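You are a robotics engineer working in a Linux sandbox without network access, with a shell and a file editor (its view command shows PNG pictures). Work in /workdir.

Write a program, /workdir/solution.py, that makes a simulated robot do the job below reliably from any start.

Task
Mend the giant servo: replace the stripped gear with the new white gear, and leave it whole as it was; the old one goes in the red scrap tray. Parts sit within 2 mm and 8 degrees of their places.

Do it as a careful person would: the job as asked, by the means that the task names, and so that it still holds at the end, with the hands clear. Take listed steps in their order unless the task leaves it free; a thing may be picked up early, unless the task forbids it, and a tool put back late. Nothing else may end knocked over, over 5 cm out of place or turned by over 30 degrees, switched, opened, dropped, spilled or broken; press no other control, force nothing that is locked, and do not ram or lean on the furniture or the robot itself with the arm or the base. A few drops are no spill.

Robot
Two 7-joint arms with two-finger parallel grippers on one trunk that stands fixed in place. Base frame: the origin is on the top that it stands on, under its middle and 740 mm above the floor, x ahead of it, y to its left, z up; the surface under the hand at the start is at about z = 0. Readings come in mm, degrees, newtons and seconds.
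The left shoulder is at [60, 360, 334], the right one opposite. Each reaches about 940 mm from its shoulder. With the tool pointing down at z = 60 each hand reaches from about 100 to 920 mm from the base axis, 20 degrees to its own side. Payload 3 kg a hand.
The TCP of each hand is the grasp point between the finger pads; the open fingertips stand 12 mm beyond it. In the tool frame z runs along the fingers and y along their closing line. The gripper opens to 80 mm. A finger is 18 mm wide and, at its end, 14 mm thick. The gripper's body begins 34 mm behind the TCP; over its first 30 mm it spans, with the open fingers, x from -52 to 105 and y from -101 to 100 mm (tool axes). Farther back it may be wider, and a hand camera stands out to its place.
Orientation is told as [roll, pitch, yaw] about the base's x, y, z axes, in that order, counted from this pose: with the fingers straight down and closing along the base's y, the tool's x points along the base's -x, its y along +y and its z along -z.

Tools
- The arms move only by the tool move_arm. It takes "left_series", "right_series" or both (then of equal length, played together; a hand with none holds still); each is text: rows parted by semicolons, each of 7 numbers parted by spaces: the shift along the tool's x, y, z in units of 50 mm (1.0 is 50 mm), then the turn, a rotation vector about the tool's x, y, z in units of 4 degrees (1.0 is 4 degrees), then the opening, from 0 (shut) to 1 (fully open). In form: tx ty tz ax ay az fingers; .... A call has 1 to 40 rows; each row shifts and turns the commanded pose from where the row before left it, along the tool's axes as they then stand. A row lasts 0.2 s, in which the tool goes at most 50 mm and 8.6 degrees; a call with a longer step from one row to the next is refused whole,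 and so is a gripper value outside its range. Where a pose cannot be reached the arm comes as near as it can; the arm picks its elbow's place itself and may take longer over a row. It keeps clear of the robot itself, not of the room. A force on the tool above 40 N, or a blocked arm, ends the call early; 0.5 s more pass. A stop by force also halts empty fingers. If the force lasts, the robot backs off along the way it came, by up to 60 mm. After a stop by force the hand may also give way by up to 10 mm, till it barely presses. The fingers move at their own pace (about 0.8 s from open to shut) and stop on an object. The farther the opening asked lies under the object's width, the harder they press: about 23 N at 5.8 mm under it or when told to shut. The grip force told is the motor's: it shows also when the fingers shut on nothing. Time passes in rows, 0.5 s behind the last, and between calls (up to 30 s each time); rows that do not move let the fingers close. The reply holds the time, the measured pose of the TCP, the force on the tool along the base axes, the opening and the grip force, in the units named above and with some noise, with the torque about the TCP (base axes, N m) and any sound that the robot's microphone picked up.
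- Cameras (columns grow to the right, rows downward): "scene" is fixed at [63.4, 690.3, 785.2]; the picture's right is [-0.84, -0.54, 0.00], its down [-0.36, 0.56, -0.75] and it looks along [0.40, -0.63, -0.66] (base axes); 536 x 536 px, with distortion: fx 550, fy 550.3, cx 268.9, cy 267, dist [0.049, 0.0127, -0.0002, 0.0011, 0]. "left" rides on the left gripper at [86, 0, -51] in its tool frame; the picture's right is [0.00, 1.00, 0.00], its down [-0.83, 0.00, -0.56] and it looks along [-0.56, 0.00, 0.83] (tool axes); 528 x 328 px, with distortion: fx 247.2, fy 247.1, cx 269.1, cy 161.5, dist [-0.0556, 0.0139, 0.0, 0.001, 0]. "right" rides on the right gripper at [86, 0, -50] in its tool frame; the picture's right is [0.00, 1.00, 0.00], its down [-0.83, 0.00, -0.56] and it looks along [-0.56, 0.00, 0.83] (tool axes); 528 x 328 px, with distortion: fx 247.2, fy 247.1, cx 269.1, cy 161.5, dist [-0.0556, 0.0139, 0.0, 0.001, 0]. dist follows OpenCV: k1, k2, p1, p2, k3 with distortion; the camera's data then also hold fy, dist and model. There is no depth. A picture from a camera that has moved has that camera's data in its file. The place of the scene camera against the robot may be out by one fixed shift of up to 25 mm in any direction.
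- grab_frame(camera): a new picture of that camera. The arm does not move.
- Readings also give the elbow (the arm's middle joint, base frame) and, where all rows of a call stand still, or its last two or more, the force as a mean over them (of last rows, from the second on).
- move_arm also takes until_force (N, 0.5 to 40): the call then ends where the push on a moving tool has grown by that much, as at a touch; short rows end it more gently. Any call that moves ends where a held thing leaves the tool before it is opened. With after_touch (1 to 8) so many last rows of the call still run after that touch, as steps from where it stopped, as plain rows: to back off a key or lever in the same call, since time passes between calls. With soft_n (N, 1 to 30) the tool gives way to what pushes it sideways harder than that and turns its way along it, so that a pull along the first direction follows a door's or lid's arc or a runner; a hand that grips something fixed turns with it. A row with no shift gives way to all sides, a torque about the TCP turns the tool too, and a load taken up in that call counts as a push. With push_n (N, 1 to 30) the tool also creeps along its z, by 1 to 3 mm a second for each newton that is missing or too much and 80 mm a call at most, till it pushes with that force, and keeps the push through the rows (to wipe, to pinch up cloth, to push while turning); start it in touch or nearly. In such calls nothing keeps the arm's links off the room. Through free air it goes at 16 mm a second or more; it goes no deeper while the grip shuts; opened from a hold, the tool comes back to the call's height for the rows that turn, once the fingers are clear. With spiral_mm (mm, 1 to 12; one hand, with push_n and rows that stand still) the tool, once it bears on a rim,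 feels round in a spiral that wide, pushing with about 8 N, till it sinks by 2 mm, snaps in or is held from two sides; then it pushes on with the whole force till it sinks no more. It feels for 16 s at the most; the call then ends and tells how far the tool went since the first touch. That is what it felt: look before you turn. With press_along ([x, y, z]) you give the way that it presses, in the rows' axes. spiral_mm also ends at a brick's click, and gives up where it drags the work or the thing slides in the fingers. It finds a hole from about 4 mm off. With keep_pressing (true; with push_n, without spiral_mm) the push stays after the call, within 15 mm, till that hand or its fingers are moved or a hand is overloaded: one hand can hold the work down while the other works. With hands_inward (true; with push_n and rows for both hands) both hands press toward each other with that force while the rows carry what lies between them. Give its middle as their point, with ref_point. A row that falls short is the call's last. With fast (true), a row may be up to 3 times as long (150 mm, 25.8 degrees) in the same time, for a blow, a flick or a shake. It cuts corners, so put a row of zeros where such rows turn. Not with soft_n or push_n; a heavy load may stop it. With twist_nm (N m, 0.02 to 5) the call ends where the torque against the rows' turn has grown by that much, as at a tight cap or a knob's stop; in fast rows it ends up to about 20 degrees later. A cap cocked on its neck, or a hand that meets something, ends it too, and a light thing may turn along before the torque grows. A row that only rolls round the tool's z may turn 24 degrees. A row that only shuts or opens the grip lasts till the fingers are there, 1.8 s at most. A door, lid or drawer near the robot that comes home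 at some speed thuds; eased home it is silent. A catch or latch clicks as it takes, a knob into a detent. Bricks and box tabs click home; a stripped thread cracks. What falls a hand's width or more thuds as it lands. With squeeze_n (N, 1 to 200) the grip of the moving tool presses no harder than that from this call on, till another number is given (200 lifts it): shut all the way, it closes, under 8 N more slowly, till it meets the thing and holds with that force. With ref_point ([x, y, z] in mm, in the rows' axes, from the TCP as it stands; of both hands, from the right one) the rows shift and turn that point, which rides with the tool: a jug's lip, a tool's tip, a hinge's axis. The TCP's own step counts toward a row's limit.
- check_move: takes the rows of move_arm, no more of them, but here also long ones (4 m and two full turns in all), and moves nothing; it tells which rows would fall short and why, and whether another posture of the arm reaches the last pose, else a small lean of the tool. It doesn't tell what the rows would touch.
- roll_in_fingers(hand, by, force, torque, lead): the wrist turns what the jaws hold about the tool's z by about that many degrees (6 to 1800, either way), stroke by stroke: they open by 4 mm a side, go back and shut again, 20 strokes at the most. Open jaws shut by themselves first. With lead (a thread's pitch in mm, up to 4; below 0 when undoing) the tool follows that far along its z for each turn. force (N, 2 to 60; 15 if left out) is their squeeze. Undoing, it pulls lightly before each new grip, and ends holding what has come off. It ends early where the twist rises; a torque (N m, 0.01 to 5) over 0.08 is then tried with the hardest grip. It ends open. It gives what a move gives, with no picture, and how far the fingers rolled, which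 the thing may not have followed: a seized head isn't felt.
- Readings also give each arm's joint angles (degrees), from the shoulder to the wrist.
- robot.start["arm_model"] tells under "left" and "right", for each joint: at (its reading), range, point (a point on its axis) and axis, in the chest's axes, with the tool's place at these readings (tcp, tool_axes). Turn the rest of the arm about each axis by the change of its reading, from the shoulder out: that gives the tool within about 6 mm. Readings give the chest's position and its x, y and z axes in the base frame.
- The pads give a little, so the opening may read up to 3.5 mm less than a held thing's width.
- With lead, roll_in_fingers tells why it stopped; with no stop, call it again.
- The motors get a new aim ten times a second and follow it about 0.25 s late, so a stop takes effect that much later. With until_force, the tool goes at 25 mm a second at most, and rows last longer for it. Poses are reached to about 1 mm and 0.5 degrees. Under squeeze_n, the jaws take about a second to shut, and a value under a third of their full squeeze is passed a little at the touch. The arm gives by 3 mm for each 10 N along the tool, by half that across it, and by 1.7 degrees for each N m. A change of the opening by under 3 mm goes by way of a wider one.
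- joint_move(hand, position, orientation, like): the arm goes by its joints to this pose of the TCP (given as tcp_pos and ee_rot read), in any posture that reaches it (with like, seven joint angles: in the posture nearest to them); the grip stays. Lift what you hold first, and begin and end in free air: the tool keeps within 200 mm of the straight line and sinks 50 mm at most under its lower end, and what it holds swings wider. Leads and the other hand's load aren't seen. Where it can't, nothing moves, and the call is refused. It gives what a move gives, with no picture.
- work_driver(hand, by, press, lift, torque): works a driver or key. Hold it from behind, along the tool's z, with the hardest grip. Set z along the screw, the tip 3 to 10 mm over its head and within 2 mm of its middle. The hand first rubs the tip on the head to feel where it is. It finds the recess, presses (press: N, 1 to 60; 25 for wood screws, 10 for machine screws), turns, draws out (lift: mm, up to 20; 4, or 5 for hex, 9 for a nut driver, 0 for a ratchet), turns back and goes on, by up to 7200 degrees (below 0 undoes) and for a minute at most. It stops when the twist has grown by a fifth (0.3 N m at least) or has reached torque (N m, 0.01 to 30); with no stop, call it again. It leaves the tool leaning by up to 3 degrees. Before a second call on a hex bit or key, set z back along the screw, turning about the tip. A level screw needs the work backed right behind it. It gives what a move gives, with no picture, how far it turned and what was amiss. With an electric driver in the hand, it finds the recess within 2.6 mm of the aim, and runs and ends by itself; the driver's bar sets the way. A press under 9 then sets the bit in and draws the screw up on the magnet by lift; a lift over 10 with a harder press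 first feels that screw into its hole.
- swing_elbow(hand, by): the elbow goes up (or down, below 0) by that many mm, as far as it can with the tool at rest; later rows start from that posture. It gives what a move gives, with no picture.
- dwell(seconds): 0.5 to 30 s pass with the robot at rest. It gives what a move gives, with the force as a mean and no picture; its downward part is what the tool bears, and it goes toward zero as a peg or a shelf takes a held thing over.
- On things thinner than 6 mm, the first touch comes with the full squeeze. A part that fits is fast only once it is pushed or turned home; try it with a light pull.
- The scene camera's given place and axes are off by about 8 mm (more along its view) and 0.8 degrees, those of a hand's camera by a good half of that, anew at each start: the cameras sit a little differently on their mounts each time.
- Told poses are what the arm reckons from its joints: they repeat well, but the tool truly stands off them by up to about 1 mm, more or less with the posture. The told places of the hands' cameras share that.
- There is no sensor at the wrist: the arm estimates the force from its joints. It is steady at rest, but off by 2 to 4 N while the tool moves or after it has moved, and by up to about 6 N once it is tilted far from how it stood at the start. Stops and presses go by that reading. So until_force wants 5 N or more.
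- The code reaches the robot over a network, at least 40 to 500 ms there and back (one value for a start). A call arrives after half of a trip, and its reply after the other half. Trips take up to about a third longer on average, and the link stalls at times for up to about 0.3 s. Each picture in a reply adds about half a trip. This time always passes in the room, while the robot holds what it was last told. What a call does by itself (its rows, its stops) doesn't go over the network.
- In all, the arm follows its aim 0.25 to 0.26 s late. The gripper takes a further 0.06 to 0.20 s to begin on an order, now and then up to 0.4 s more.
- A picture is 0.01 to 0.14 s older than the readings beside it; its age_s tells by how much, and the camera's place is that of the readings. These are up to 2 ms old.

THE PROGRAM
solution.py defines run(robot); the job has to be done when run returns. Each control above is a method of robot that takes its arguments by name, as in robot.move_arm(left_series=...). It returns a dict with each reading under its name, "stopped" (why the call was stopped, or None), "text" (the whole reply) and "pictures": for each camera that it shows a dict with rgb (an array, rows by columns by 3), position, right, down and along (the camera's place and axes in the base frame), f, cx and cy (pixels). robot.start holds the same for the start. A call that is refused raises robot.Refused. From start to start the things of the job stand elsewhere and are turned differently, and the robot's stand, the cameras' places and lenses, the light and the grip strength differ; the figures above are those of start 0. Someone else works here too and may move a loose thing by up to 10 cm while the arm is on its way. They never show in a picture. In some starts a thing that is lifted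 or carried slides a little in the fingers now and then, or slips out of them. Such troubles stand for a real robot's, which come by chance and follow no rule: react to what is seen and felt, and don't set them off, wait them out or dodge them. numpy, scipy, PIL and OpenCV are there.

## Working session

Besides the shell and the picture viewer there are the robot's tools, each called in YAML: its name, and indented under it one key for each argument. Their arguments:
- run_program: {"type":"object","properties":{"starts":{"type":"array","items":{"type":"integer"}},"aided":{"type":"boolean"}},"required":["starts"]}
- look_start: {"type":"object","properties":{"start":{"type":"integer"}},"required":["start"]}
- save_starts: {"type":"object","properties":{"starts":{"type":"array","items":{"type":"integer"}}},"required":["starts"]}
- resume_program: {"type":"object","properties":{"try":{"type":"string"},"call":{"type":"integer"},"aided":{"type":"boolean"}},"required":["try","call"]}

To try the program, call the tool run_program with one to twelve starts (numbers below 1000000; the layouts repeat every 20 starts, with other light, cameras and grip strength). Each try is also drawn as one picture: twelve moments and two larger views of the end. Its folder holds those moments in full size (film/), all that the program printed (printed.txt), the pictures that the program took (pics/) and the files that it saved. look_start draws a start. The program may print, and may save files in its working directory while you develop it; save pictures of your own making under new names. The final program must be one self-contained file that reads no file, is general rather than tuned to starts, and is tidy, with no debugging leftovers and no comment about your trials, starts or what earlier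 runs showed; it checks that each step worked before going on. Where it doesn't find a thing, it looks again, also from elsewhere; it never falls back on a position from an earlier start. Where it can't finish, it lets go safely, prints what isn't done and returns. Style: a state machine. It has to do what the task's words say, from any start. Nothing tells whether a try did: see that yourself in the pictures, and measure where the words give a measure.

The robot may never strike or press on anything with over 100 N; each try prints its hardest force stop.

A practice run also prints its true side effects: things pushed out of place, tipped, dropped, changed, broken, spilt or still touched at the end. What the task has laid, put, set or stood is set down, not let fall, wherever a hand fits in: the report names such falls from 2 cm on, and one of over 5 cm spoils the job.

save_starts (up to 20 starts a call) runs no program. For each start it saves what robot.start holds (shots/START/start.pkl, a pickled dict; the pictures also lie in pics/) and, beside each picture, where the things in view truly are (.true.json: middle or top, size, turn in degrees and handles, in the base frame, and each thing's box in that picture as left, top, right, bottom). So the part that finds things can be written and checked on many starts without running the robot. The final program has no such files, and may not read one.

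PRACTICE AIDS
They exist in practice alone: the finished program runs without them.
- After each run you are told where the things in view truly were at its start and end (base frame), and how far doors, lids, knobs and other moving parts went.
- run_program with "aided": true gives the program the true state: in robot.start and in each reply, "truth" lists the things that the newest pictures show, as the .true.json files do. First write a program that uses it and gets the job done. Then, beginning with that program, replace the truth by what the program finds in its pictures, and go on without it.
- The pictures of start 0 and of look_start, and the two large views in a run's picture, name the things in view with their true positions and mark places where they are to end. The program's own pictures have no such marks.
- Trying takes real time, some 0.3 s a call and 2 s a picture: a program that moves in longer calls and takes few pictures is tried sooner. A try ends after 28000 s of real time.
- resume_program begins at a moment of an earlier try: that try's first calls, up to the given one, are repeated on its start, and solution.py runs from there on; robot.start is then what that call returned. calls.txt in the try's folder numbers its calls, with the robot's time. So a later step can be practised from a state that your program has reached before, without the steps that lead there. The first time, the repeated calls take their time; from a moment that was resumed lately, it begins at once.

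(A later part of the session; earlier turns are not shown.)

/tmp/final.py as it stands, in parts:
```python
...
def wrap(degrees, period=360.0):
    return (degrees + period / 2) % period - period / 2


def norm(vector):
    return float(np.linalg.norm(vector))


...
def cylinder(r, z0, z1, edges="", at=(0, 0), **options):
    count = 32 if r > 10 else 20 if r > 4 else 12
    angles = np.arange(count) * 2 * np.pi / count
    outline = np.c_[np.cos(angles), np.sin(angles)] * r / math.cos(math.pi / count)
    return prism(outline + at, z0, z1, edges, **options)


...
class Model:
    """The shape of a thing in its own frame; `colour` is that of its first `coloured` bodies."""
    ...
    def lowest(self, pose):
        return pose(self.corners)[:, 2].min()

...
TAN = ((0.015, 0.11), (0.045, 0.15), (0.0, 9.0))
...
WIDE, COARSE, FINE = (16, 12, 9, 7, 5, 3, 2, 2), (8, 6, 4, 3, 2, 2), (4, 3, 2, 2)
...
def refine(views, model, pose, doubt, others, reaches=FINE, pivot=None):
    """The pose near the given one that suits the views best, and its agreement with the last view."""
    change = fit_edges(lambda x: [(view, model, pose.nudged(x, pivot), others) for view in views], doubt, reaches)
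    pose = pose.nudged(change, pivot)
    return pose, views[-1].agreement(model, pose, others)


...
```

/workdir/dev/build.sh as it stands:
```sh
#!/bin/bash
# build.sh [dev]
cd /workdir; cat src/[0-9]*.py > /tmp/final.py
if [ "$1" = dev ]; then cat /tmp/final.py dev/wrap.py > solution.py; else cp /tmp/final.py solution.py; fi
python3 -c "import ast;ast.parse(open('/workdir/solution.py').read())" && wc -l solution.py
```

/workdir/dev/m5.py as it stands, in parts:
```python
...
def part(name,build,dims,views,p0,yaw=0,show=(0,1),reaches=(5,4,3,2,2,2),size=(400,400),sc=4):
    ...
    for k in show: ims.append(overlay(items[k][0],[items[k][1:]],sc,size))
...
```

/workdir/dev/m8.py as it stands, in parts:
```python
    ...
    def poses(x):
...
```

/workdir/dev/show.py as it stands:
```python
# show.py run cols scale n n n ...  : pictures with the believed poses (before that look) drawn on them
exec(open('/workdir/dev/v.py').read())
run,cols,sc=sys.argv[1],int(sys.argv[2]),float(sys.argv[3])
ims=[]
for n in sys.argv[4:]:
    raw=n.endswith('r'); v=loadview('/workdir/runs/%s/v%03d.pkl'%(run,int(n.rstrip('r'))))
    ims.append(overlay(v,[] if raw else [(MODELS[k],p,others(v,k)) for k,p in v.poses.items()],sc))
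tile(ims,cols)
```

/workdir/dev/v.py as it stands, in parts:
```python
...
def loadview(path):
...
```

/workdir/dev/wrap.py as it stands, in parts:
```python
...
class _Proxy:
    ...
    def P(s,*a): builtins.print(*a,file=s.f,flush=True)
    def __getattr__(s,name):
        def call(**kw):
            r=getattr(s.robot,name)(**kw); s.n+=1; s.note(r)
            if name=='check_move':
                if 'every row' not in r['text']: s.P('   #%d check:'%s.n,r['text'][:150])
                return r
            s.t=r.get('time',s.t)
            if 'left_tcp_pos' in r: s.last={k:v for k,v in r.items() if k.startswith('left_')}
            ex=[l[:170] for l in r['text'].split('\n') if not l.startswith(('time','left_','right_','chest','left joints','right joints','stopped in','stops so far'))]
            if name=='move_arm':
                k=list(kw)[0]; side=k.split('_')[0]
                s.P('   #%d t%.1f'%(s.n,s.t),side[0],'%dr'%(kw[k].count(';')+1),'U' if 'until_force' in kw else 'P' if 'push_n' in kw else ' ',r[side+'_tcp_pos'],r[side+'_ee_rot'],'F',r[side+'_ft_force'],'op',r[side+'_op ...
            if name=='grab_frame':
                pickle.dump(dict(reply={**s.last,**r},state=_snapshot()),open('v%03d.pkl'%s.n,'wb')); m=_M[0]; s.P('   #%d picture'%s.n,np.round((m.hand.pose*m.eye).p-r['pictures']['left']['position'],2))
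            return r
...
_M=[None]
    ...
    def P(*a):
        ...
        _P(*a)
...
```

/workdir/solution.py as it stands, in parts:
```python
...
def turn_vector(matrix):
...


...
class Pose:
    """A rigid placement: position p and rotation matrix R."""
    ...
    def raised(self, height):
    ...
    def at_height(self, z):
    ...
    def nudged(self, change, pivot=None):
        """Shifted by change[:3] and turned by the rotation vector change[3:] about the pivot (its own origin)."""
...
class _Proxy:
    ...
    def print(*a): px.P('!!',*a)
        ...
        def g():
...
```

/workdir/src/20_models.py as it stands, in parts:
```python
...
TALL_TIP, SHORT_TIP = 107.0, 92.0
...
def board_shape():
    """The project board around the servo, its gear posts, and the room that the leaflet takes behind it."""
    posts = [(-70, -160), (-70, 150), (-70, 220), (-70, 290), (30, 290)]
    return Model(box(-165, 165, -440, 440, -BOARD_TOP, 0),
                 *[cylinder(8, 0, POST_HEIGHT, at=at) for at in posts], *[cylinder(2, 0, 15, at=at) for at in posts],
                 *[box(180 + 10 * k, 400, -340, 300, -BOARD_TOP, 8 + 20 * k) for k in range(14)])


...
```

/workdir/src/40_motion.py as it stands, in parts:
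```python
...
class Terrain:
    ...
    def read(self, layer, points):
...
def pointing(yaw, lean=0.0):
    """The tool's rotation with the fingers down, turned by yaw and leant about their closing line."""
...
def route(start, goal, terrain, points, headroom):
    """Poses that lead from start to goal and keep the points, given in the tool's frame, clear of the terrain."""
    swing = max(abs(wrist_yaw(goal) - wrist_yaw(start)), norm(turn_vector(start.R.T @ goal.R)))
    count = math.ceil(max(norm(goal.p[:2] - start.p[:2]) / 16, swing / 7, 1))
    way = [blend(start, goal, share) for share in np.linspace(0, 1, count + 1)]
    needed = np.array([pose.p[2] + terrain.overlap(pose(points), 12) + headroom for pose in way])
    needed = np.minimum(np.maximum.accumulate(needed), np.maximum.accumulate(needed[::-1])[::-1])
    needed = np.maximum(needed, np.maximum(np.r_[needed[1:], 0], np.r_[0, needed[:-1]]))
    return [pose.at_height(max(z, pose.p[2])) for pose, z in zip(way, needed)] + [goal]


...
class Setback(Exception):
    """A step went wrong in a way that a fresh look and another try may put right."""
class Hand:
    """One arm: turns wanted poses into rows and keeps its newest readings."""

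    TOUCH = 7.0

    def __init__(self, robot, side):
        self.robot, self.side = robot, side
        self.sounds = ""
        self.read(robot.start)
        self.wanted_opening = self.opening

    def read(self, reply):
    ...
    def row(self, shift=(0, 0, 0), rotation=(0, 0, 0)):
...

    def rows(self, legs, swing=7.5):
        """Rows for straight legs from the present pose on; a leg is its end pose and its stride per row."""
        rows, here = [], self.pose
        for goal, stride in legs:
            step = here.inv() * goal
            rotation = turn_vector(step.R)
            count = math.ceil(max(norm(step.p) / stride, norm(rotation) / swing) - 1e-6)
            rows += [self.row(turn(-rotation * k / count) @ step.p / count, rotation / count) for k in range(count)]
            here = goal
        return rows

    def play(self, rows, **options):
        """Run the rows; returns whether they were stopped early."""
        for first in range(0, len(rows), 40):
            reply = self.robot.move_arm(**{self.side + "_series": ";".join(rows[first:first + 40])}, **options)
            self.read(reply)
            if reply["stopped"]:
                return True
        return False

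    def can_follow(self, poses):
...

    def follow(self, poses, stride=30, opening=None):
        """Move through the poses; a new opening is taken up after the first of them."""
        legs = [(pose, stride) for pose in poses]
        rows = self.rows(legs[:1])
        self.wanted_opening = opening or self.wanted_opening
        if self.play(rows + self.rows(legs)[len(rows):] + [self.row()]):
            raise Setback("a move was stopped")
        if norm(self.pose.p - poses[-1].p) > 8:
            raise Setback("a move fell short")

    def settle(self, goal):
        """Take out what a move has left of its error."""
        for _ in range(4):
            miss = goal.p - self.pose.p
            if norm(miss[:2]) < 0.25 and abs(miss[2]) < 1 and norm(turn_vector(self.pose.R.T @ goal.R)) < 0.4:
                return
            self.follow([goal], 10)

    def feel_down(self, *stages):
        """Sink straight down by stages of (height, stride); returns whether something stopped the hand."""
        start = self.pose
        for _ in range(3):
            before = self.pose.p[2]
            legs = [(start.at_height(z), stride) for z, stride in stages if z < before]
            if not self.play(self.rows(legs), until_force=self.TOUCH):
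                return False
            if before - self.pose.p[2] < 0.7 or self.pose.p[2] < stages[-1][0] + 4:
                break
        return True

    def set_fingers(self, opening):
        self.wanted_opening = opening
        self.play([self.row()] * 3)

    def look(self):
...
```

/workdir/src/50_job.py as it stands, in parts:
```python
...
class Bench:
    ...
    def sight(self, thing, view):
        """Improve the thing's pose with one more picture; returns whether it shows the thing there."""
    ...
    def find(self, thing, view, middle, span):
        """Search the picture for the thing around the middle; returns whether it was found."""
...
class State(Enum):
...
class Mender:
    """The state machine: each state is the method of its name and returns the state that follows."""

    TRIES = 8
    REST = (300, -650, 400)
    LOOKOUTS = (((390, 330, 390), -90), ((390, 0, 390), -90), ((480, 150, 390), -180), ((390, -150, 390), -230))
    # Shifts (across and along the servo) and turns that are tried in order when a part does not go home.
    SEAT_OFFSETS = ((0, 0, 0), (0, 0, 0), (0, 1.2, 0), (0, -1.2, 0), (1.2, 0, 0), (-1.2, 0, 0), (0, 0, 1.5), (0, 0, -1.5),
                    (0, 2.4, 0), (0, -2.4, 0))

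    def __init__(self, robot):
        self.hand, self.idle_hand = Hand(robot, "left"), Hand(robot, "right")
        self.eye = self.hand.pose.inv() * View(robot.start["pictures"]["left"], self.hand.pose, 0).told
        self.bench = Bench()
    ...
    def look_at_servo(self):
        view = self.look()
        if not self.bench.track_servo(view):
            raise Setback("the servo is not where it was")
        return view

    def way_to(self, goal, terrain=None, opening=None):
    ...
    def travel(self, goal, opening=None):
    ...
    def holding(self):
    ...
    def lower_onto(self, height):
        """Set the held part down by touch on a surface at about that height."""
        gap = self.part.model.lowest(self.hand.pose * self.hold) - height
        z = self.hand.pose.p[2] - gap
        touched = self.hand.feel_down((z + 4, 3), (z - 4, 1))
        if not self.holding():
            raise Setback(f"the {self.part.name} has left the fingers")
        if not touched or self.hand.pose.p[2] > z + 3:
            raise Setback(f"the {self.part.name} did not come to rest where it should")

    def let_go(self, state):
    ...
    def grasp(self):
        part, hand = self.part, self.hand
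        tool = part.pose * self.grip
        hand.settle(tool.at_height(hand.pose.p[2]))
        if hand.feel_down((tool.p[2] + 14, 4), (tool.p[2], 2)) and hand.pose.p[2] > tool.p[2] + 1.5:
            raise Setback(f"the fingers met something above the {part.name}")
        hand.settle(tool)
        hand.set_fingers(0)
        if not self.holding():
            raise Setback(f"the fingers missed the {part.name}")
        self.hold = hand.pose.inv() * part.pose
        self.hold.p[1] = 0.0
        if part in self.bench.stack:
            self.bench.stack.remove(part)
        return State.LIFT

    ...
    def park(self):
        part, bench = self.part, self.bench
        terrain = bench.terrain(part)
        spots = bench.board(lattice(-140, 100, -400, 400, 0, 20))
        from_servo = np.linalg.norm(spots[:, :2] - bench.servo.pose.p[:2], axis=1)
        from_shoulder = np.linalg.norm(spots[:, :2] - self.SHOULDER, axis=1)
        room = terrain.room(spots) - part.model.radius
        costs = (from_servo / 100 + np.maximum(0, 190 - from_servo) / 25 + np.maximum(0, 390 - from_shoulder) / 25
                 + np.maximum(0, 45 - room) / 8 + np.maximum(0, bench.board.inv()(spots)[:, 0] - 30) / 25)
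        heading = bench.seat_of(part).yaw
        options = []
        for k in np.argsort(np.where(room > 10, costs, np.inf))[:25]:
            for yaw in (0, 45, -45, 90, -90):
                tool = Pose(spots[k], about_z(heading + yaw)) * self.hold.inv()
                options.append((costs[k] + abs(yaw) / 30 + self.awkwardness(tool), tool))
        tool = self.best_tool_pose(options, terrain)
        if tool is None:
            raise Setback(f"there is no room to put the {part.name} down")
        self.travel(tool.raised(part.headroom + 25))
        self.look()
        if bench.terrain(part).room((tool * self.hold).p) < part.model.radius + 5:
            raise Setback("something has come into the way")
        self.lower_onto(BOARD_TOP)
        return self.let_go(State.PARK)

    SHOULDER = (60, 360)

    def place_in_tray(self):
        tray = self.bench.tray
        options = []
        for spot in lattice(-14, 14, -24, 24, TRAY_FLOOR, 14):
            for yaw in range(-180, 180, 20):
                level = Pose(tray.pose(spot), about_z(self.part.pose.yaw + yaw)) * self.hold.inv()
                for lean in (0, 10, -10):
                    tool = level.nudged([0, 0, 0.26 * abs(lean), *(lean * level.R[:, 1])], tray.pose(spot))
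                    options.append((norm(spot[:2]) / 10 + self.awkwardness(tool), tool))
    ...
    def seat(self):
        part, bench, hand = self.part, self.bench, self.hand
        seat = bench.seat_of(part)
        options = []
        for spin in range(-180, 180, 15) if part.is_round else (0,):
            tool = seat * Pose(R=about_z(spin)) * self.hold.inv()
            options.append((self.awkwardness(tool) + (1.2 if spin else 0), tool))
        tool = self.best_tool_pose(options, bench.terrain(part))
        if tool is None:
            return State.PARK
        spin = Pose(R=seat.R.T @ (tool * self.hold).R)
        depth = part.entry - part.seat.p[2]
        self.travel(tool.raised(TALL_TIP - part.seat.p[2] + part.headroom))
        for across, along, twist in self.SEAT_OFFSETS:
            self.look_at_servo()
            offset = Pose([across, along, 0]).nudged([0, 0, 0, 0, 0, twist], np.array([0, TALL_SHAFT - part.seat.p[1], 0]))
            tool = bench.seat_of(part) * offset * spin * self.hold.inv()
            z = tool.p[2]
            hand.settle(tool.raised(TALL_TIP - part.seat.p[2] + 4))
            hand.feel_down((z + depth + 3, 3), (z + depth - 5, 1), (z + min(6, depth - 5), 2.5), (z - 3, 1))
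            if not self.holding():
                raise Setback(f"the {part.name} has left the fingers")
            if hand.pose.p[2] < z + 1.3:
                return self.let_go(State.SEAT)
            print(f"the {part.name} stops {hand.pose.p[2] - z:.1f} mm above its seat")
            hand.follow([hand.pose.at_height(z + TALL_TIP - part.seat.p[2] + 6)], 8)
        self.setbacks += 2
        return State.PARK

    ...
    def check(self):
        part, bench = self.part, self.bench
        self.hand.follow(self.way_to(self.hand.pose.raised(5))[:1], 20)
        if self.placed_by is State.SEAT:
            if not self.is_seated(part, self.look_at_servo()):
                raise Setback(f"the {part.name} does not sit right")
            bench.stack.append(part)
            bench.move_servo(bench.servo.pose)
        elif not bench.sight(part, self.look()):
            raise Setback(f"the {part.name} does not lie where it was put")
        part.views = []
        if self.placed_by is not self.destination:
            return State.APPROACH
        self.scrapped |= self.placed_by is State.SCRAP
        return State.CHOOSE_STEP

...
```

```bash
cd /workdir && awk '/== search brass gear/{f=1} f' runs/017_start0/log.txt | cut -c1-150 | head -24; python3 dev/show.py 017_start0 2 1.2 207r 211r 214r 217r; sed -n 1,80p dev/lib.py
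```

```text
== search brass gear t284 cpu8
   #206 t285.8 l 5r   [378.8, 430.9, 163.8] [0.0, 0.3, -89.8] F [-1.9, 0.5, 0.3] op 23.9 gf 0.1  
   #207 picture [-0.64  0.45  0.  ]
      ag: brass 0.59, brass 0.57
   -> brass gear at [384.9 450.3  12. ] yaw -0.3 tilt 0.0 | true [384.0, 450.0] z10.0 yaw 7.0 tilt 17 hold  servo [357.58 189.42] 0.21
== approach brass gear t286 cpu8
   #210 t287.8 l 5r   [385.4, 404.7, 94.3] [0.1, -0.1, -90.3] F [0.3, 1.1, 1.2] op 23.9 gf 0.0  
   #211 picture [-0.47  0.4   0.2 ]
      ag: brass 0.59, brass 0.60
   #213 t290.7 l 10r   [387.9, 451.6, 94.1] [0.1, -0.3, -150.2] F [-1.0, 0.2, -2.6] op 23.9 gf 0.1  
   #214 picture [ 0.07  0.58 -0.2 ]
      ag: brass 0.54, brass 0.54
   #216 t293.8 l 11r   [385.5, 450.5, 55.2] [-5.8, 3.5, -90.9] F [-0.3, -0.4, -0.1] op 23.9 gf 0.0  
   #217 picture [-0.45  0.51 -0.19]
      ag: brass 0.54, brass 0.53
   -> brass gear at [384.3 451.6  13.4] yaw -2.1 tilt 7.8 | true [384.0, 450.0] z10.0 yaw 7.0 tilt 17 hold  servo [357.58 189.42] 0.21
== grasp brass gear t294 cpu8
   #218 t295.0 l 2r   [385.0, 451.2, 55.4] [-6.5, 4.6, -92.4] F [0.3, -0.4, 0.4] op 23.9 gf 0.1  
   #219 t296.0 l 2r   [385.7, 450.4, 54.2] [-6.5, 4.6, -92.3] F [-0.4, -0.4, 0.0] op 23.9 gf 0.1  
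   #220 t297.0 l 2r   [385.7, 450.3, 55.4] [-6.5, 4.6, -91.8] F [-0.1, -0.3, -0.3] op 23.9 gf 0.1  
   #221 t298.0 l 2r   [385.1, 451.3, 55.2] [-6.1, 4.9, -92.3] F [0.5, 0.7, 0.4] op 23.9 gf 0.0  
   #222 t300.4 l 9r U [385.0, 450.8, 35.4] [-6.1, 4.9, -92.3] F [0.2, 0.5, 0.6] op 23.9 gf 0.0  
   #223 t301.4 l 2r   [385.0, 450.9, 35.3] [-6.2, 4.2, -92.3] F [-1.2, 0.4, 0.1] op 23.9 gf 0.0  
   #224 t302.4 l 2r   [385.8, 450.1, 34.7] [-6.5, 4.6, -91.8] F [-0.4, -0.7, 1.5] op 24.1 gf 0.3  
import numpy as np, cv2, pickle, os, time
from scipy.spatial.transform import Rotation as Rot
R0 = np.diag([-1.0, 1.0, -1.0])
def rpy(r=0,p=0,y=0):
    return Rot.from_euler('xyz',[r,p,y],degrees=True).as_matrix() @ R0
class Arm:
    def __init__(s, robot, side):
        s.robot=robot; s.side=side; s.take(robot.start); s.sync(); s.grip=min(1.0,s.opening/80)
        if s.r[s.side+'_grasp_force']>3: s.grip=0.0
    def take(s, r):
        s.r=r; s.pos=np.array(r[s.side+'_tcp_pos'],float); s.R=rpy(*r[s.side+'_ee_rot'])
        s.force=np.array(r[s.side+'_ft_force']); s.opening=r[s.side+'_opening']
    def sync(s):
        s.cp=s.pos.copy(); s.cR=s.R.copy()
    def rows(s, p, R, grip, step=40., ang=7.5, n=None):
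        d=np.asarray(p,float)-s.cp; rv=Rot.from_matrix(s.cR.T@R).as_rotvec(degrees=True)
        n=n or max(1,int(np.ceil(max(np.linalg.norm(d)/step,np.linalg.norm(rv)/ang))))
        out=[]
        for i in range(n):
            t=s.cR.T@(d/n)/50; a=rv/n/4
            out.append(' '.join('%.5f'%v for v in [*t,*a,grip]))
            s.cp=s.cp+d/n; s.cR=s.cR@Rot.from_rotvec(rv/n,degrees=True).as_matrix()
        return out
    def go(s, p=None, R=None, grip=None, step=40., ang=7.5, hold=0, n=None, log=True, **kw):
        p=s.cp if p is None else p; R=s.cR if R is None else R
        if grip is not None: s.grip=grip
        p0=s.cp.copy(); p=np.array(p,float)
        rows=s.rows(p,R,s.grip,step,ang,n)+['0 0 0 0 0 0 %.4f'%s.grip]*hold
        for i in range(0,len(rows),40):
            r=s.robot.move_arm(**{s.side+'_series':';'.join(rows[i:i+40])},**kw)
            s.take(r)
            if r['stopped'] and 'row\'s line' in r['stopped'] and np.linalg.norm(p-p0)>0:
                u=(p-p0)/np.linalg.norm(p-p0); s.cp=p0+u*np.dot(s.pos-p0,u); break
            if r['stopped'] or 'out of reach' in r['text']:
                s.sync(); break
        if log: s.log()
        return r
    def fine(s,p,R=None,tol=0.25,**kw):
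        p=np.array(p,float); R=s.cR if R is None else R
        s.go(p,R,log=False,**kw)
        for k in range(4):
            e=p-s.pos; er=Rot.from_matrix(R@s.R.T)
            if np.linalg.norm(e[:2])<tol and abs(e[2])<0.5: break
            s.go(p+e,er.as_matrix()@R,log=False); s.cp=p.copy(); s.cR=R.copy()
        s.log('fine%d'%k)
    def log(s,tag=''):
        r=s.r
        extra=[l for l in r['text'].split('\n') if not l.startswith(('time','left_','right_','chest','left joints','right joints','stopped in'))]
        print(tag,'t=%.1f'%r['time'],s.side,'cmd',np.round(s.cp,1),'pos',s.pos,r[s.side+'_ee_rot'],'F',s.force,'T',r[s.side+'_wrist_torque'],'op',s.opening,'gf',r[s.side+'_grasp_force'],('STOP '+r['stopped'][:70]) if r['stopped'] else '',extra or '')
    def snap(s,name,cam=None):
        cam=cam or s.side
        r=s.robot.grab_frame(camera=cam); p=r['pictures'][cam]
        cv2.imwrite(name+'.png',p['rgb'][:,:,::-1])
        pickle.dump(dict(pic=p,pos=s.pos,R=s.R,truth=r.get('truth'),opening=s.opening),open(name+'.pkl','wb'))
        return p
def cam_pose(cam_at, R):
    return np.asarray(cam_at,float)-R@np.array([86,0,-51.])
def look_at(target, dist, R):
    along=R@np.array([-0.5625,0,0.8268])
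    return cam_pose(np.asarray(target,float)-along*dist,R)

def tr(r,key=''):
    for t in r.get('truth') or []:
        if 'centre' in t and key in t['name'] and not any(k in t['name'] for k in ('leaflet','board','clamped','tray','plug')): print('   T',t['name'],t['centre'],t['size'],t['yaw'],t['tilt'],t['foot_top_z'])
```

View /tmp/m.png

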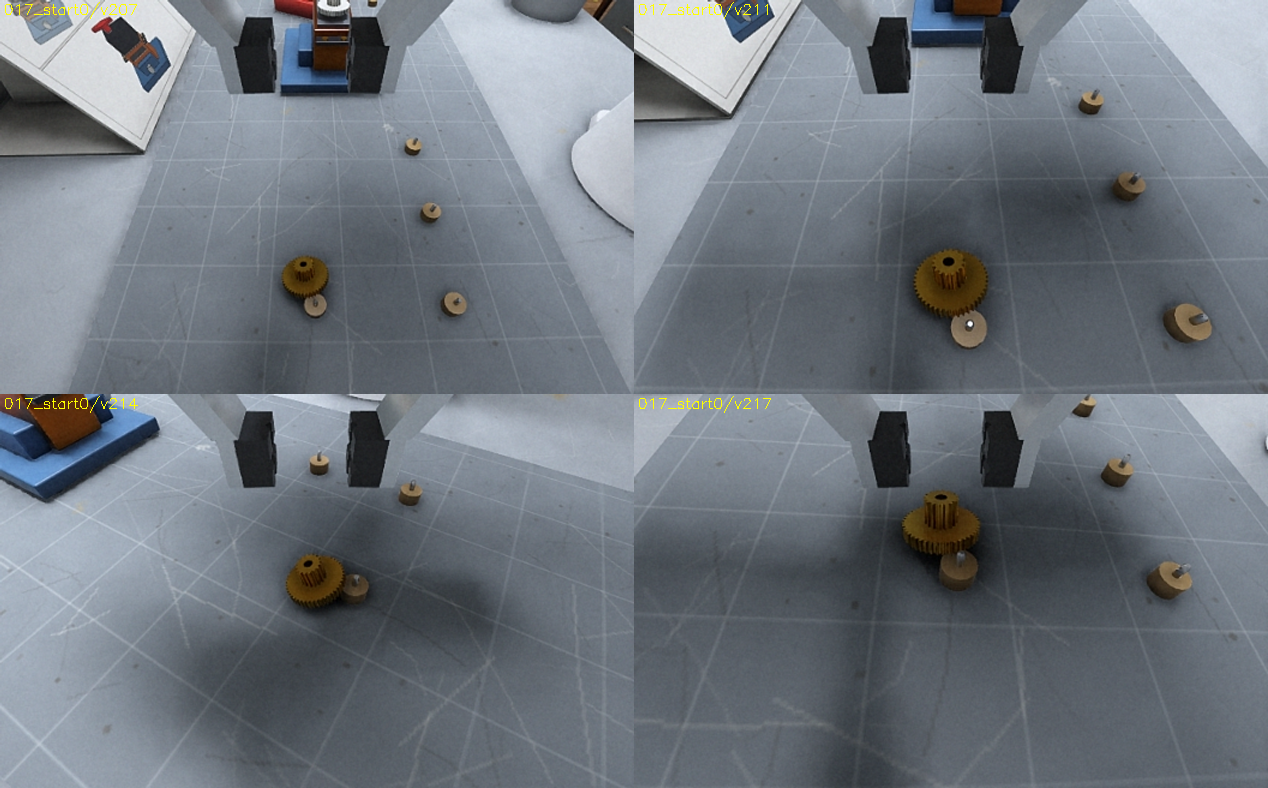

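```bash
cd /workdir && cat > /tmp/t.py <<'E'

def run(robot):
    h=Hand(robot,'left'); rng=np.random.default_rng(1)
    h.follow([h.pose.at_height(400)])
    cmd=[None]
    def go(poses,stride=30,**kw):
        keep=h.pose; h.pose=cmd[0] or h.pose
        rows=h.rows([(p,stride) for p in poses])+[h.row()]
        r=robot.move_arm(left_series=';'.join(rows),**kw); h.read(r); cmd[0]=poses[-1]
        return r
    def err(g): return np.round(h.pose.p-g.p,2),np.round(turn_vector(h.pose.R@g.R.T),2)
    r=go([Pose([400,300,400],pointing(-90))]); print(list(r['pictures']), r['text'][-300:])
    for spot in ([357,205,200],[307,60,200]):
        G=Pose(spot,pointing(-90))
        for k in range(4):
            far=Pose(G.p+rng.uniform(-60,60,3)+[0,0,70],pointing(-90+rng.uniform(-30,30)))
            go([far]); go([G.raised(10)]); e0=err(G.raised(10)); go([G],3); e1=err(G); go([G.raised(-30)],3); print('plain',*e0,'|',*e1,'|',*err(G.raised(-30)))
        for k in range(4):
            far=Pose(G.p+rng.uniform(-60,60,3)+[0,0,70],pointing(-90+rng.uniform(-30,30)))
            go([far]); go([G.nudged([3,3,10,1,1,1]),G.raised(6),G],6); e1=err(G); go([G.raised(-30)],3); print('fixed',*e1,'|',*err(G.raised(-30)))
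E
cat src/[0-3]*.py src/40_motion.py /tmp/t.py > solution.py
```

```text
(no output)
```

run_program:
  starts: [0]

```text
start 0: the program ran to its end; ended at 135 s after 58 calls; force stops 0; side effects: none; picture: runs/018_start0/film.png
truly, at the start (base frame, mm): white gear middle [287.0, 30.0, 27.0], turned -90.0 degrees; gear cover middle [357.0, 190.0, 89.0], turned -90.0 degrees; red servo arm middle [357.0, 206.0, 117.0], turned -90.0 degrees; red scrap tray top [377.0, 25.0, 16.0], turned 62.0 degrees; servo leaflet middle [638.0, 114.0, 133.0], turned -90.0 degrees; red scrap tray middle [377.0, 25.0, 23.0], turned 62.0 degrees; clamped giant servo middle [357.0, 190.0, 66.0], turned -90.0 degrees; servo project board middle [357.0, 190.0, 14.0], turned -90.0 degrees
truly, at the end (base frame, mm): white gear middle [287.0, 30.0, 27.0], turned -90.0 degrees; gear cover middle [357.0, 190.0, 89.0], turned -90.0 degrees; red servo arm middle [357.0, 206.0, 117.0], turned -90.0 degrees; red scrap tray top [377.0, 25.0, 16.0], turned 62.0 degrees; red scrap tray middle [377.0, 25.0, 23.0], turned 62.0 degrees; clamped giant servo middle [357.0, 190.0, 66.0], turned -90.0 degrees; servo project board middle [357.0, 190.0, 14.0], turned -90.0 degrees; servo leaflet middle [638.0, 114.0, 133.0], turned -90.0 degrees
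[] ght_opening: 79.9
right_grasp_force: 0.0
right_joint angles: [35.0, 19.4, 6.3, 96.4, -2.3, 64.3, 41.9]
right_elbow: [204.2, -248.0, 605.1]
left joints allow a turn about the tool's z of: [190.0, -260.0]
chest position: [0.1, 0.1, 334.1]
chest axes: [[1.0, 0.0, 0.0], [0.0, 1.0, 0.0], [0.0, 0.0, 1.0]]
plain [ 0.2  0.5 -0.2] [ 0.2 -0.2 -0. ] | [ 0.4  0.3 -0.5] [ 0.1 -0.2  0.1] | [0.2 0.  0.1] [ 0.1 -0.2  0.1]
plain [0.3 0.6 0. ] [-0.3  0.1  0.2] | [0.2 0.6 0.1] [-0.3  0.1  0.2] | [ 0.5  0.7 -0.3] [-0.3  0.1  0.2]
plain [-0.1  0.5  0.4] [ 0.2 -0.1  0.1] | [0.5 0.1 0.4] [ 0.2 -0.1  0.1] | [0.3 0.2 0.3] [ 0.2 -0.1  0.1]
plain [ 0.  -0.1  0.2] [0.2 0.1 0. ] | [ 0.1 -0.4  0.7] [0.2 0.1 0. ] | [0.  0.1 0.4] [0.2 0.1 0. ]
fixed [0.  0.  0.7] [0.2 0.1 0.2] | [0.3 0.  0.4] [0.2 0.1 0.2]
fixed [0.3 0.3 0.4] [0. 0. 0.] | [ 0.4 -0.2  0.3] [0. 0. 0.]
fixed [ 0.4 -0.3  1.1] [0.1 0.  0.1] | [0.3 0.5 1.4] [0.1 0.  0.1]
fixed [ 0.7 -0.1  1.3] [ 0.1 -0.2  0.3] | [0.4 0.5 1. ] [ 0.1 -0.2  0.3]
plain [-0.1  0.4  0.5] [-0.  -0.2 -0.1] | [0.1 0.  0.4] [ 0.  -0.2  0. ] | [ 0.9 -0.3  0.7] [ 0.  -0.2  0.1]
plain [ 0.6 -0.2  0.3] [-0.1 -0.1  0.2] | [ 0.7 -0.2  0.6] [-0.1 -0.1  0.1] | [0.2 0.2 1. ] [-0.1 -0.1  0.2]
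plain [ 0.1 -0.2  0.1] [ 0.1 -0.2 -0.2] | [ 0.5 -0.1  0.2] [ 0.1 -0.2 -0.2] | [ 0.3 -0.1  0.7] [ 0.1 -0.2 -0.2]
plain [-13.2   3.4 -33.2] [ 0.09 -0.2  -5.  ] | [-13.2   3.5 -33.2] [ 0.09 -0.2  -4.9 ] | [-12.9   3.2 -33.1] [ 0.09 -0.2  -4.9 ]
fixed [-13.5   3.8 -33.7] [ 0.2  -0.01 -4.9 ] | [-12.9   3.5 -33.2] [ 0.2  -0.01 -4.9 ]
fixed [-13.9   3.8 -33.8] [-0.1  0.  -4.7] | [-13.1   3.4 -33.6] [-0.1  0.  -4.7]
fixed [-13.2   3.3 -34. ] [ 0.09 -0.2  -4.9 ] | [-12.6   2.9 -33.8] [ 0.09 -0.2  -4.9 ]
fixed [-13.6   3.6 -33.6] [-0.  -0.1 -5.1] | [-12.5   3.2 -33.5] [-0.01 -0.2  -5.1 ]
```

```bash
cd /workdir && python3 - <<'E'
exec(open('/workdir/dev/v.py').read())
# where do the posts really stand?
v=loadview('/workdir/runs/017_start0/v207.pkl')
post=Model(cylinder(8,0,8,'to'),cylinder(2,8,15),colour=TAN)
for n in (207,211,214,217):
    v=loadview('/workdir/runs/017_start0/v%d.pkl'%n)
    for at in [(-70,150),(-70,220),(-70,290),(20,280)]:
        p=Pose([357+at[0],190+at[1],12])
        q,a=refine([v],post,p,(6,6,.1,.1,.1,.1),[],WIDE); print(n,at,q.p-[357,190,12],round(a,2))
E
```

```text
207 (-70, 150) [-68.94 148.71   0.  ] 0.31
207 (-70, 220) [-68.18 214.35   0.  ] 0.47
207 (-70, 290) [-72.91 293.2    0.  ] 0.0
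207 (20, 280) [ 19.25 278.76  -0.  ] 0.63
211 (-70, 150) [-65.62 148.98  -0.  ] 0.43
211 (-70, 220) [-65.83 215.88  -0.  ] 0.35
211 (-70, 290) [-70.84 293.42   0.  ] 0.0
211 (20, 280) [ 21.47 280.29  -0.  ] 0.58
214 (-70, 150) [-70. 150.   0.] 0.0
214 (-70, 220) [-71.31 225.28  -0.  ] 0.0
214 (-70, 290) [-69.82 294.44  -0.  ] 0.0
214 (20, 280) [ 18.89 279.01  -0.  ] 0.55
217 (-70, 150) [-65.64 148.16  -0.  ] 0.0
217 (-70, 220) [-64.13 219.83  -0.  ] 0.3
217 (-70, 290) [-73.07 294.66  -0.  ] 0.0
217 (20, 280) [ 19.   279.48   0.  ] 0.51
```

```bash
cd /workdir && python3 - <<'E'
def sub(p,a,b,n=1):
    s=open(p).read(); assert s.count(a)>=1,(p,a); open(p,'w').write(s.replace(a,b) if n==0 else s.replace(a,b,n))
sub('src/20_models.py','(30, 290)]','(20, 280)]')
m='src/40_motion.py'
sub(m,'''    needed = np.maximum(needed, np.maximum(np.r_[needed[1:], 0], np.r_[0, needed[:-1]]))
    return [pose.at_height(max(z, pose.p[2])) for pose, z in zip(way, needed)] + [goal]''',
'''    kept = sorted({*range(0, count, 2), count})
    return [way[k].at_height(max(way[k].p[2], *needed[max(k - 2, 0):k + 3])) for k in kept] + [goal]''')
sub(m,"count = math.ceil(max(norm(goal.p[:2] - start.p[:2]) / 16, swing / 7, 1))","count = math.ceil(max(norm(goal.p[:2] - start.p[:2]) / 16, swing / 3.9, 1))")
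sub(m,'''        self.read(robot.start)
        self.wanted_opening = self.opening
''','''        self.read(robot.start)
        self.aim, self.wanted_opening = self.pose, self.opening
''')
sub(m,'''    """One arm: turns wanted poses into rows and keeps its newest readings."""''','''    """One arm: turns wanted poses into rows, which count from its `aim`, and keeps its newest readings."""''')
sub(m,"def rows(self, legs, swing=7.5):","def rows(self, legs, swing=8.0):")
sub(m,"rows, here = [], self.pose","rows, here = [], self.aim")
sub(m,'''    def play(self, rows, **options):
        """Run the rows; returns whether they were stopped early."""
        for first in range(0, len(rows), 40):
            reply = self.robot.move_arm(**{self.side + "_series": ";".join(rows[first:first + 40])}, **options)
            self.read(reply)
            if reply["stopped"]:
                return True
        return False
''','''    def play(self, rows, goal, **options):
        """Run rows that lead to the goal; returns whether they were stopped early."""
        stopped = False
        while rows and not stopped:
            reply = self.robot.move_arm(**{self.side + "_series": ";".join(rows[:40])}, **options)
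            self.read(reply)
            rows, stopped = rows[40:], bool(reply["stopped"])
        miss = np.r_[self.pose.p - goal.p, turn_vector(self.pose.R @ goal.R.T)]
        self.aim = self.pose if stopped or np.abs(miss).max() > 1.5 else goal.nudged(0.35 * miss)
        return stopped
''')
sub(m,"def follow(self, poses, stride=30, opening=None):","def follow(self, poses, stride=40, opening=None):")
sub(m,"if self.play(rows + self.rows(legs)[len(rows):] + [self.row()]):","if self.play(rows + self.rows(legs)[len(rows):] + [self.row()], poses[-1]):")
sub(m,'''    def settle(self, goal):
        """Take out what a move has left of its error."""
        for _ in range(4):
            miss = goal.p - self.pose.p
            if norm(miss[:2]) < 0.25 and abs(miss[2]) < 1 and norm(turn_vector(self.pose.R.T @ goal.R)) < 0.4:
                return
            self.follow([goal], 10)

    def feel_down(self, *stages):
        """Sink straight down by stages of (height, stride); returns whether something stopped the hand."""
        start = self.pose
        for _ in range(3):
            before = self.pose.p[2]
            legs = [(start.at_height(z), stride) for z, stride in stages if z < before]
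            if not self.play(self.rows(legs), until_force=self.TOUCH):
                return False
            if before - self.pose.p[2] < 0.7 or self.pose.p[2] < stages[-1][0] + 4:
                break
        return True

    def set_fingers(self, opening):
        self.wanted_opening = opening
        self.play([self.row()] * 3)
''','''    def settle(self, goal, tolerance):
        """Take out what a move has left of its error."""
        for _ in range(3):
            miss = goal.p - self.pose.p
            if norm(miss * [1, 1, 0.4]) < tolerance and norm(turn_vector(self.pose.R.T @ goal.R)) < 0.7:
                return
            self.follow([goal], 10)

    def feel_down(self, end, *stages):
        """Sink toward the end pose by stages of (height over it, stride); returns the height that is left.

        A touch well above the end is tried again, to tell an obstacle from a passing brush.
        """
        for _ in range(3):
            before = self.pose.p[2]
            legs = [(end.raised(height), stride) for height, stride in stages if end.p[2] + height < before]
            if not legs or not self.play(self.rows(legs), legs[-1][0], until_force=self.TOUCH):
                break
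            if before - self.pose.p[2] < 0.7 or self.pose.p[2] < end.p[2] + 1.5:
                break
        return self.pose.p[2] - end.p[2]

    def set_fingers(self, opening):
        self.wanted_opening = opening
        self.play([self.row()] * 3, self.aim)
''')
j='src/50_job.py'
sub(j,'''        gap = self.part.model.lowest(self.hand.pose * self.hold) - height
        z = self.hand.pose.p[2] - gap
        touched = self.hand.feel_down((z + 4, 3), (z - 4, 1))
        if not self.holding():
            raise Setback(f"the {self.part.name} has left the fingers")
        if not touched or self.hand.pose.p[2] > z + 3:
''','''        end = self.hand.aim.raised(height - self.part.model.lowest(self.hand.aim * self.hold))
        left = self.hand.feel_down(end, (3, 4), (-5, 1))
        if not self.holding():
            raise Setback(f"the {self.part.name} has left the fingers")
        if abs(left) > 3.5:
''')
sub(j,'''        hand.settle(tool.at_height(hand.pose.p[2]))
        if hand.feel_down((tool.p[2] + 14, 4), (tool.p[2], 2)) and hand.pose.p[2] > tool.p[2] + 1.5:
            raise Setback(f"the fingers met something above the {part.name}")
        hand.settle(tool)
''','''        hand.settle(tool.at_height(hand.pose.p[2]), 1.2)
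        if hand.feel_down(tool, (10, 4), (0, 2)) > 2:
            raise Setback(f"the fingers met something above the {part.name}")
        hand.settle(tool, 0.8)
''')
sub(j,'''            z = tool.p[2]
            hand.settle(tool.raised(TALL_TIP - part.seat.p[2] + 4))
            hand.feel_down((z + depth + 3, 3), (z + depth - 5, 1), (z + min(6, depth - 5), 2.5), (z - 3, 1))
            if not self.holding():
                raise Setback(f"the {part.name} has left the fingers")
            if hand.pose.p[2] < z + 1.3:
                return self.let_go(State.SEAT)
            print(f"the {part.name} stops {hand.pose.p[2] - z:.1f} mm above its seat")
            hand.follow([hand.pose.at_height(z + TALL_TIP - part.seat.p[2] + 6)], 8)
''','''            hand.settle(tool.raised(TALL_TIP - part.seat.p[2] + 4), 0.5)
            left = hand.feel_down(tool, (depth + 2, 3), (depth - 4, 1), (min(6, depth - 4), 2.5), (-3, 1))
            if not self.holding():
                raise Setback(f"the {part.name} has left the fingers")
            if left < 1.3:
                return self.let_go(State.SEAT)
            print(f"the {part.name} stops {left:.1f} mm above its seat")
            hand.follow([tool.raised(TALL_TIP - part.seat.p[2] + 6)], 8)
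''')
sub(j,'''        self.travel(tool.raised(part.headroom + 25))''','''        self.travel(tool.raised(part.headroom + 12))''')
sub(j,'''        elif not bench.sight(part, self.look()):
            raise Setback(f"the {part.name} does not lie where it was put")
''','''        else:
            view = self.look()
            if not (bench.sight(part, view) or bench.find(part, view, part.pose.p, 15)):
                raise Setback(f"the {part.name} does not lie where it was put")
''')
sub(j,'''
    SHOULDER = (60, 360)
''','')
sub(j,'''    REST = (300, -650, 400)
''','''    SHOULDER = (60, 360)
    REST = (300, -650, 400)
''')
sub('dev/wrap.py',"m=_M[0]; s.P('   #%d picture'%s.n,np.round((m.hand.pose*m.eye).p-r['pictures']['left']['position'],2))","s.P('   #%d picture'%s.n)")
E
dev/build.sh dev
```

```text
1288 solution.py
```

run_program:
  starts: [24,28,31,37]
  aided: true

```text
start 24: the program ran to its end; ended at 254 s after 192 calls; force stops 0; side effects: none; picture: runs/019_start24/film.png
truly, at the start (base frame, mm): white gear middle [287.0, -120.0, 27.0], turned -90.0 degrees; gear cover middle [357.0, 40.0, 89.0], turned -90.0 degrees; red servo arm middle [357.0, 56.0, 117.0], turned -90.0 degrees; red scrap tray top [366.0, -77.0, 16.0], turned -1.0 degrees; servo leaflet middle [643.0, 21.0, 133.0], turned -89.0 degrees; clamped giant servo middle [357.0, 40.0, 66.0], turned -90.0 degrees; red scrap tray middle [366.0, -77.0, 23.0], turned -1.0 degrees; servo project board middle [357.0, 40.0, 14.0], turned -90.0 degrees
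truly, at the end (base frame, mm): gear cover middle [357.0, 40.0, 89.0], turned -89.0 degrees; red servo arm middle [357.0, 56.0, 117.0], turned -89.0 degrees; stripped gear middle [368.0, -92.0, 23.0], turned -91.0 degrees; red scrap tray top [367.0, -78.0, 16.0], turned -2.0 degrees; clamped giant servo middle [357.0, 40.0, 66.0], turned -90.0 degrees; servo project board middle [357.0, 40.0, 14.0], turned -90.0 degrees; red scrap tray middle [367.0, -78.0, 23.0], turned -2.0 degrees; servo leaflet middle [643.0, 21.0, 133.0], turned -89.0 degrees; white signal plug middle [387.0, -742.0, 5.0], turned -90.0 degrees

start 28: the program ran to its end; ended at 286 s after 207 calls; force stops 0; side effects: none; picture: runs/019_start28/film.png
truly, at the start (base frame, mm): white gear middle [287.0, 30.0, 27.0], turned -90.0 degrees; gear cover middle [357.0, 190.0, 89.0], turned -90.0 degrees; red servo arm middle [357.0, 206.0, 117.0], turned -90.0 degrees; red scrap tray top [228.0, 123.0, 16.0], turned 114.0 degrees; servo leaflet middle [637.0, 209.0, 133.0], turned -90.0 degrees; clamped giant servo middle [357.0, 190.0, 66.0], turned -90.0 degrees; servo project board middle [357.0, 190.0, 14.0], turned -90.0 degrees
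truly, at the end (base frame, mm): gear cover middle [357.0, 191.0, 89.0], turned -90.0 degrees; red servo arm middle [356.0, 207.0, 117.0], turned -90.0 degrees; stripped gear middle [228.0, 124.0, 23.0], turned -130.0 degrees; red scrap tray top [228.0, 123.0, 16.0], turned 114.0 degrees; clamped giant servo middle [357.0, 191.0, 66.0], turned -90.0 degrees; servo project board middle [357.0, 190.0, 14.0], turned -90.0 degrees; red scrap tray middle [228.0, 123.0, 23.0], turned 114.0 degrees; servo leaflet middle [637.0, 209.0, 133.0], turned -90.0 degrees; white signal plug middle [387.0, -592.0, 5.0], turned -90.0 degrees

start 31: the program ran to its end; ended at 252 s after 187 calls; force stops 0; side effects: none; picture: runs/019_start31/film.png
truly, at the start (base frame, mm): white gear middle [287.0, -120.0, 27.0], turned -90.0 degrees; gear cover middle [357.0, 40.0, 89.0], turned -90.0 degrees; red servo arm middle [357.0, 56.0, 117.0], turned -90.0 degrees; red scrap tray top [405.0, -80.0, 16.0], turned 8.0 degrees; servo leaflet middle [646.0, 17.0, 133.0], turned -92.0 degrees; clamped giant servo middle [357.0, 40.0, 66.0], turned -90.0 degrees; red scrap tray middle [405.0, -80.0, 23.0], turned 8.0 degrees; servo project board middle [357.0, 40.0, 14.0], turned -90.0 degrees
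truly, at the end (base frame, mm): gear cover middle [356.0, 41.0, 89.0], turned -90.0 degrees; red servo arm middle [356.0, 56.0, 117.0], turned -90.0 degrees; stripped gear middle [405.0, -83.0, 23.0], turned -110.0 degrees; red scrap tray top [405.0, -81.0, 16.0], turned 8.0 degrees; clamped giant servo middle [356.0, 41.0, 66.0], turned -90.0 degrees; servo project board middle [357.0, 40.0, 14.0], turned -90.0 degrees; red scrap tray middle [405.0, -81.0, 23.0], turned 8.0 degrees; servo leaflet middle [646.0, 17.0, 133.0], turned -92.0 degrees; white signal plug middle [387.0, -742.0, 5.0], turned -90.0 degrees

start 37: the program ran to its end; ended at 308 s after 216 calls; force stops 0; side effects: none; picture: runs/019_start37/film.png
truly, at the start (base frame, mm): white gear middle [287.0, -20.0, 27.0], turned -90.0 degrees; gear cover middle [357.0, 140.0, 89.0], turned -90.0 degrees; red servo arm middle [357.0, 156.0, 117.0], turned -90.0 degrees; red scrap tray top [260.0, -114.0, 16.0], turned 41.0 degrees; servo leaflet middle [639.0, 140.0, 133.0], turned -90.0 degrees; clamped giant servo middle [357.0, 140.0, 66.0], turned -90.0 degrees; servo project board middle [357.0, 140.0, 14.0], turned -90.0 degrees
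truly, at the end (base frame, mm): gear cover middle [357.0, 141.0, 89.0], turned -89.0 degrees; red servo arm middle [357.0, 156.0, 117.0], turned -89.0 degrees; stripped gear middle [261.0, -114.0, 23.0], turned -91.0 degrees; red scrap tray top [260.0, -114.0, 16.0], turned 41.0 degrees; clamped giant servo middle [357.0, 141.0, 66.0], turned -90.0 degrees; servo project board middle [357.0, 140.0, 14.0], turned -90.0 degrees; servo leaflet middle [639.0, 140.0, 133.0], turned -90.0 degrees; red scrap tray middle [260.0, -114.0, 23.0], turned 41.0 degrees; white signal plug middle [387.0, -642.0, 5.0], turned -90.0 degrees
```

```bash
cd /workdir; ls runs | tail -4; for d in $(ls -d runs/019*); do echo $d; grep -c picture $d/log.txt; grep '^!!\|heard\|== end' $d/log.txt | sed 's/ *#\([0-9]*\).*\(heard.*\)/#\1 \2/' | tr '\n' ';'; echo; done
```

```text
019_start24
019_start28
019_start31
019_start37
runs/019_start24
53
#18 heard: pop'];#33 heard: pop'];#164 heard: snap'];#186 heard: snap'];!! the servo is mended;== end t254;
runs/019_start28
55
#18 heard: pop'];#33 heard: pop'];!! SCRAP: a move fell short;#201 heard: snap'];!! the servo is mended;== end t286;
runs/019_start31
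53
#18 heard: pop'];#33 heard: pop'];#163 heard: snap'];#181 heard: snap'];!! the servo is mended;== end t252;
runs/019_start37
58
#19 heard: pop'];#35 heard: pop'];!! the gear cover stops 5.9 mm above its seat;#190 heard: snap'];#210 heard: snap'];!! the servo is mended;== end t308;
```

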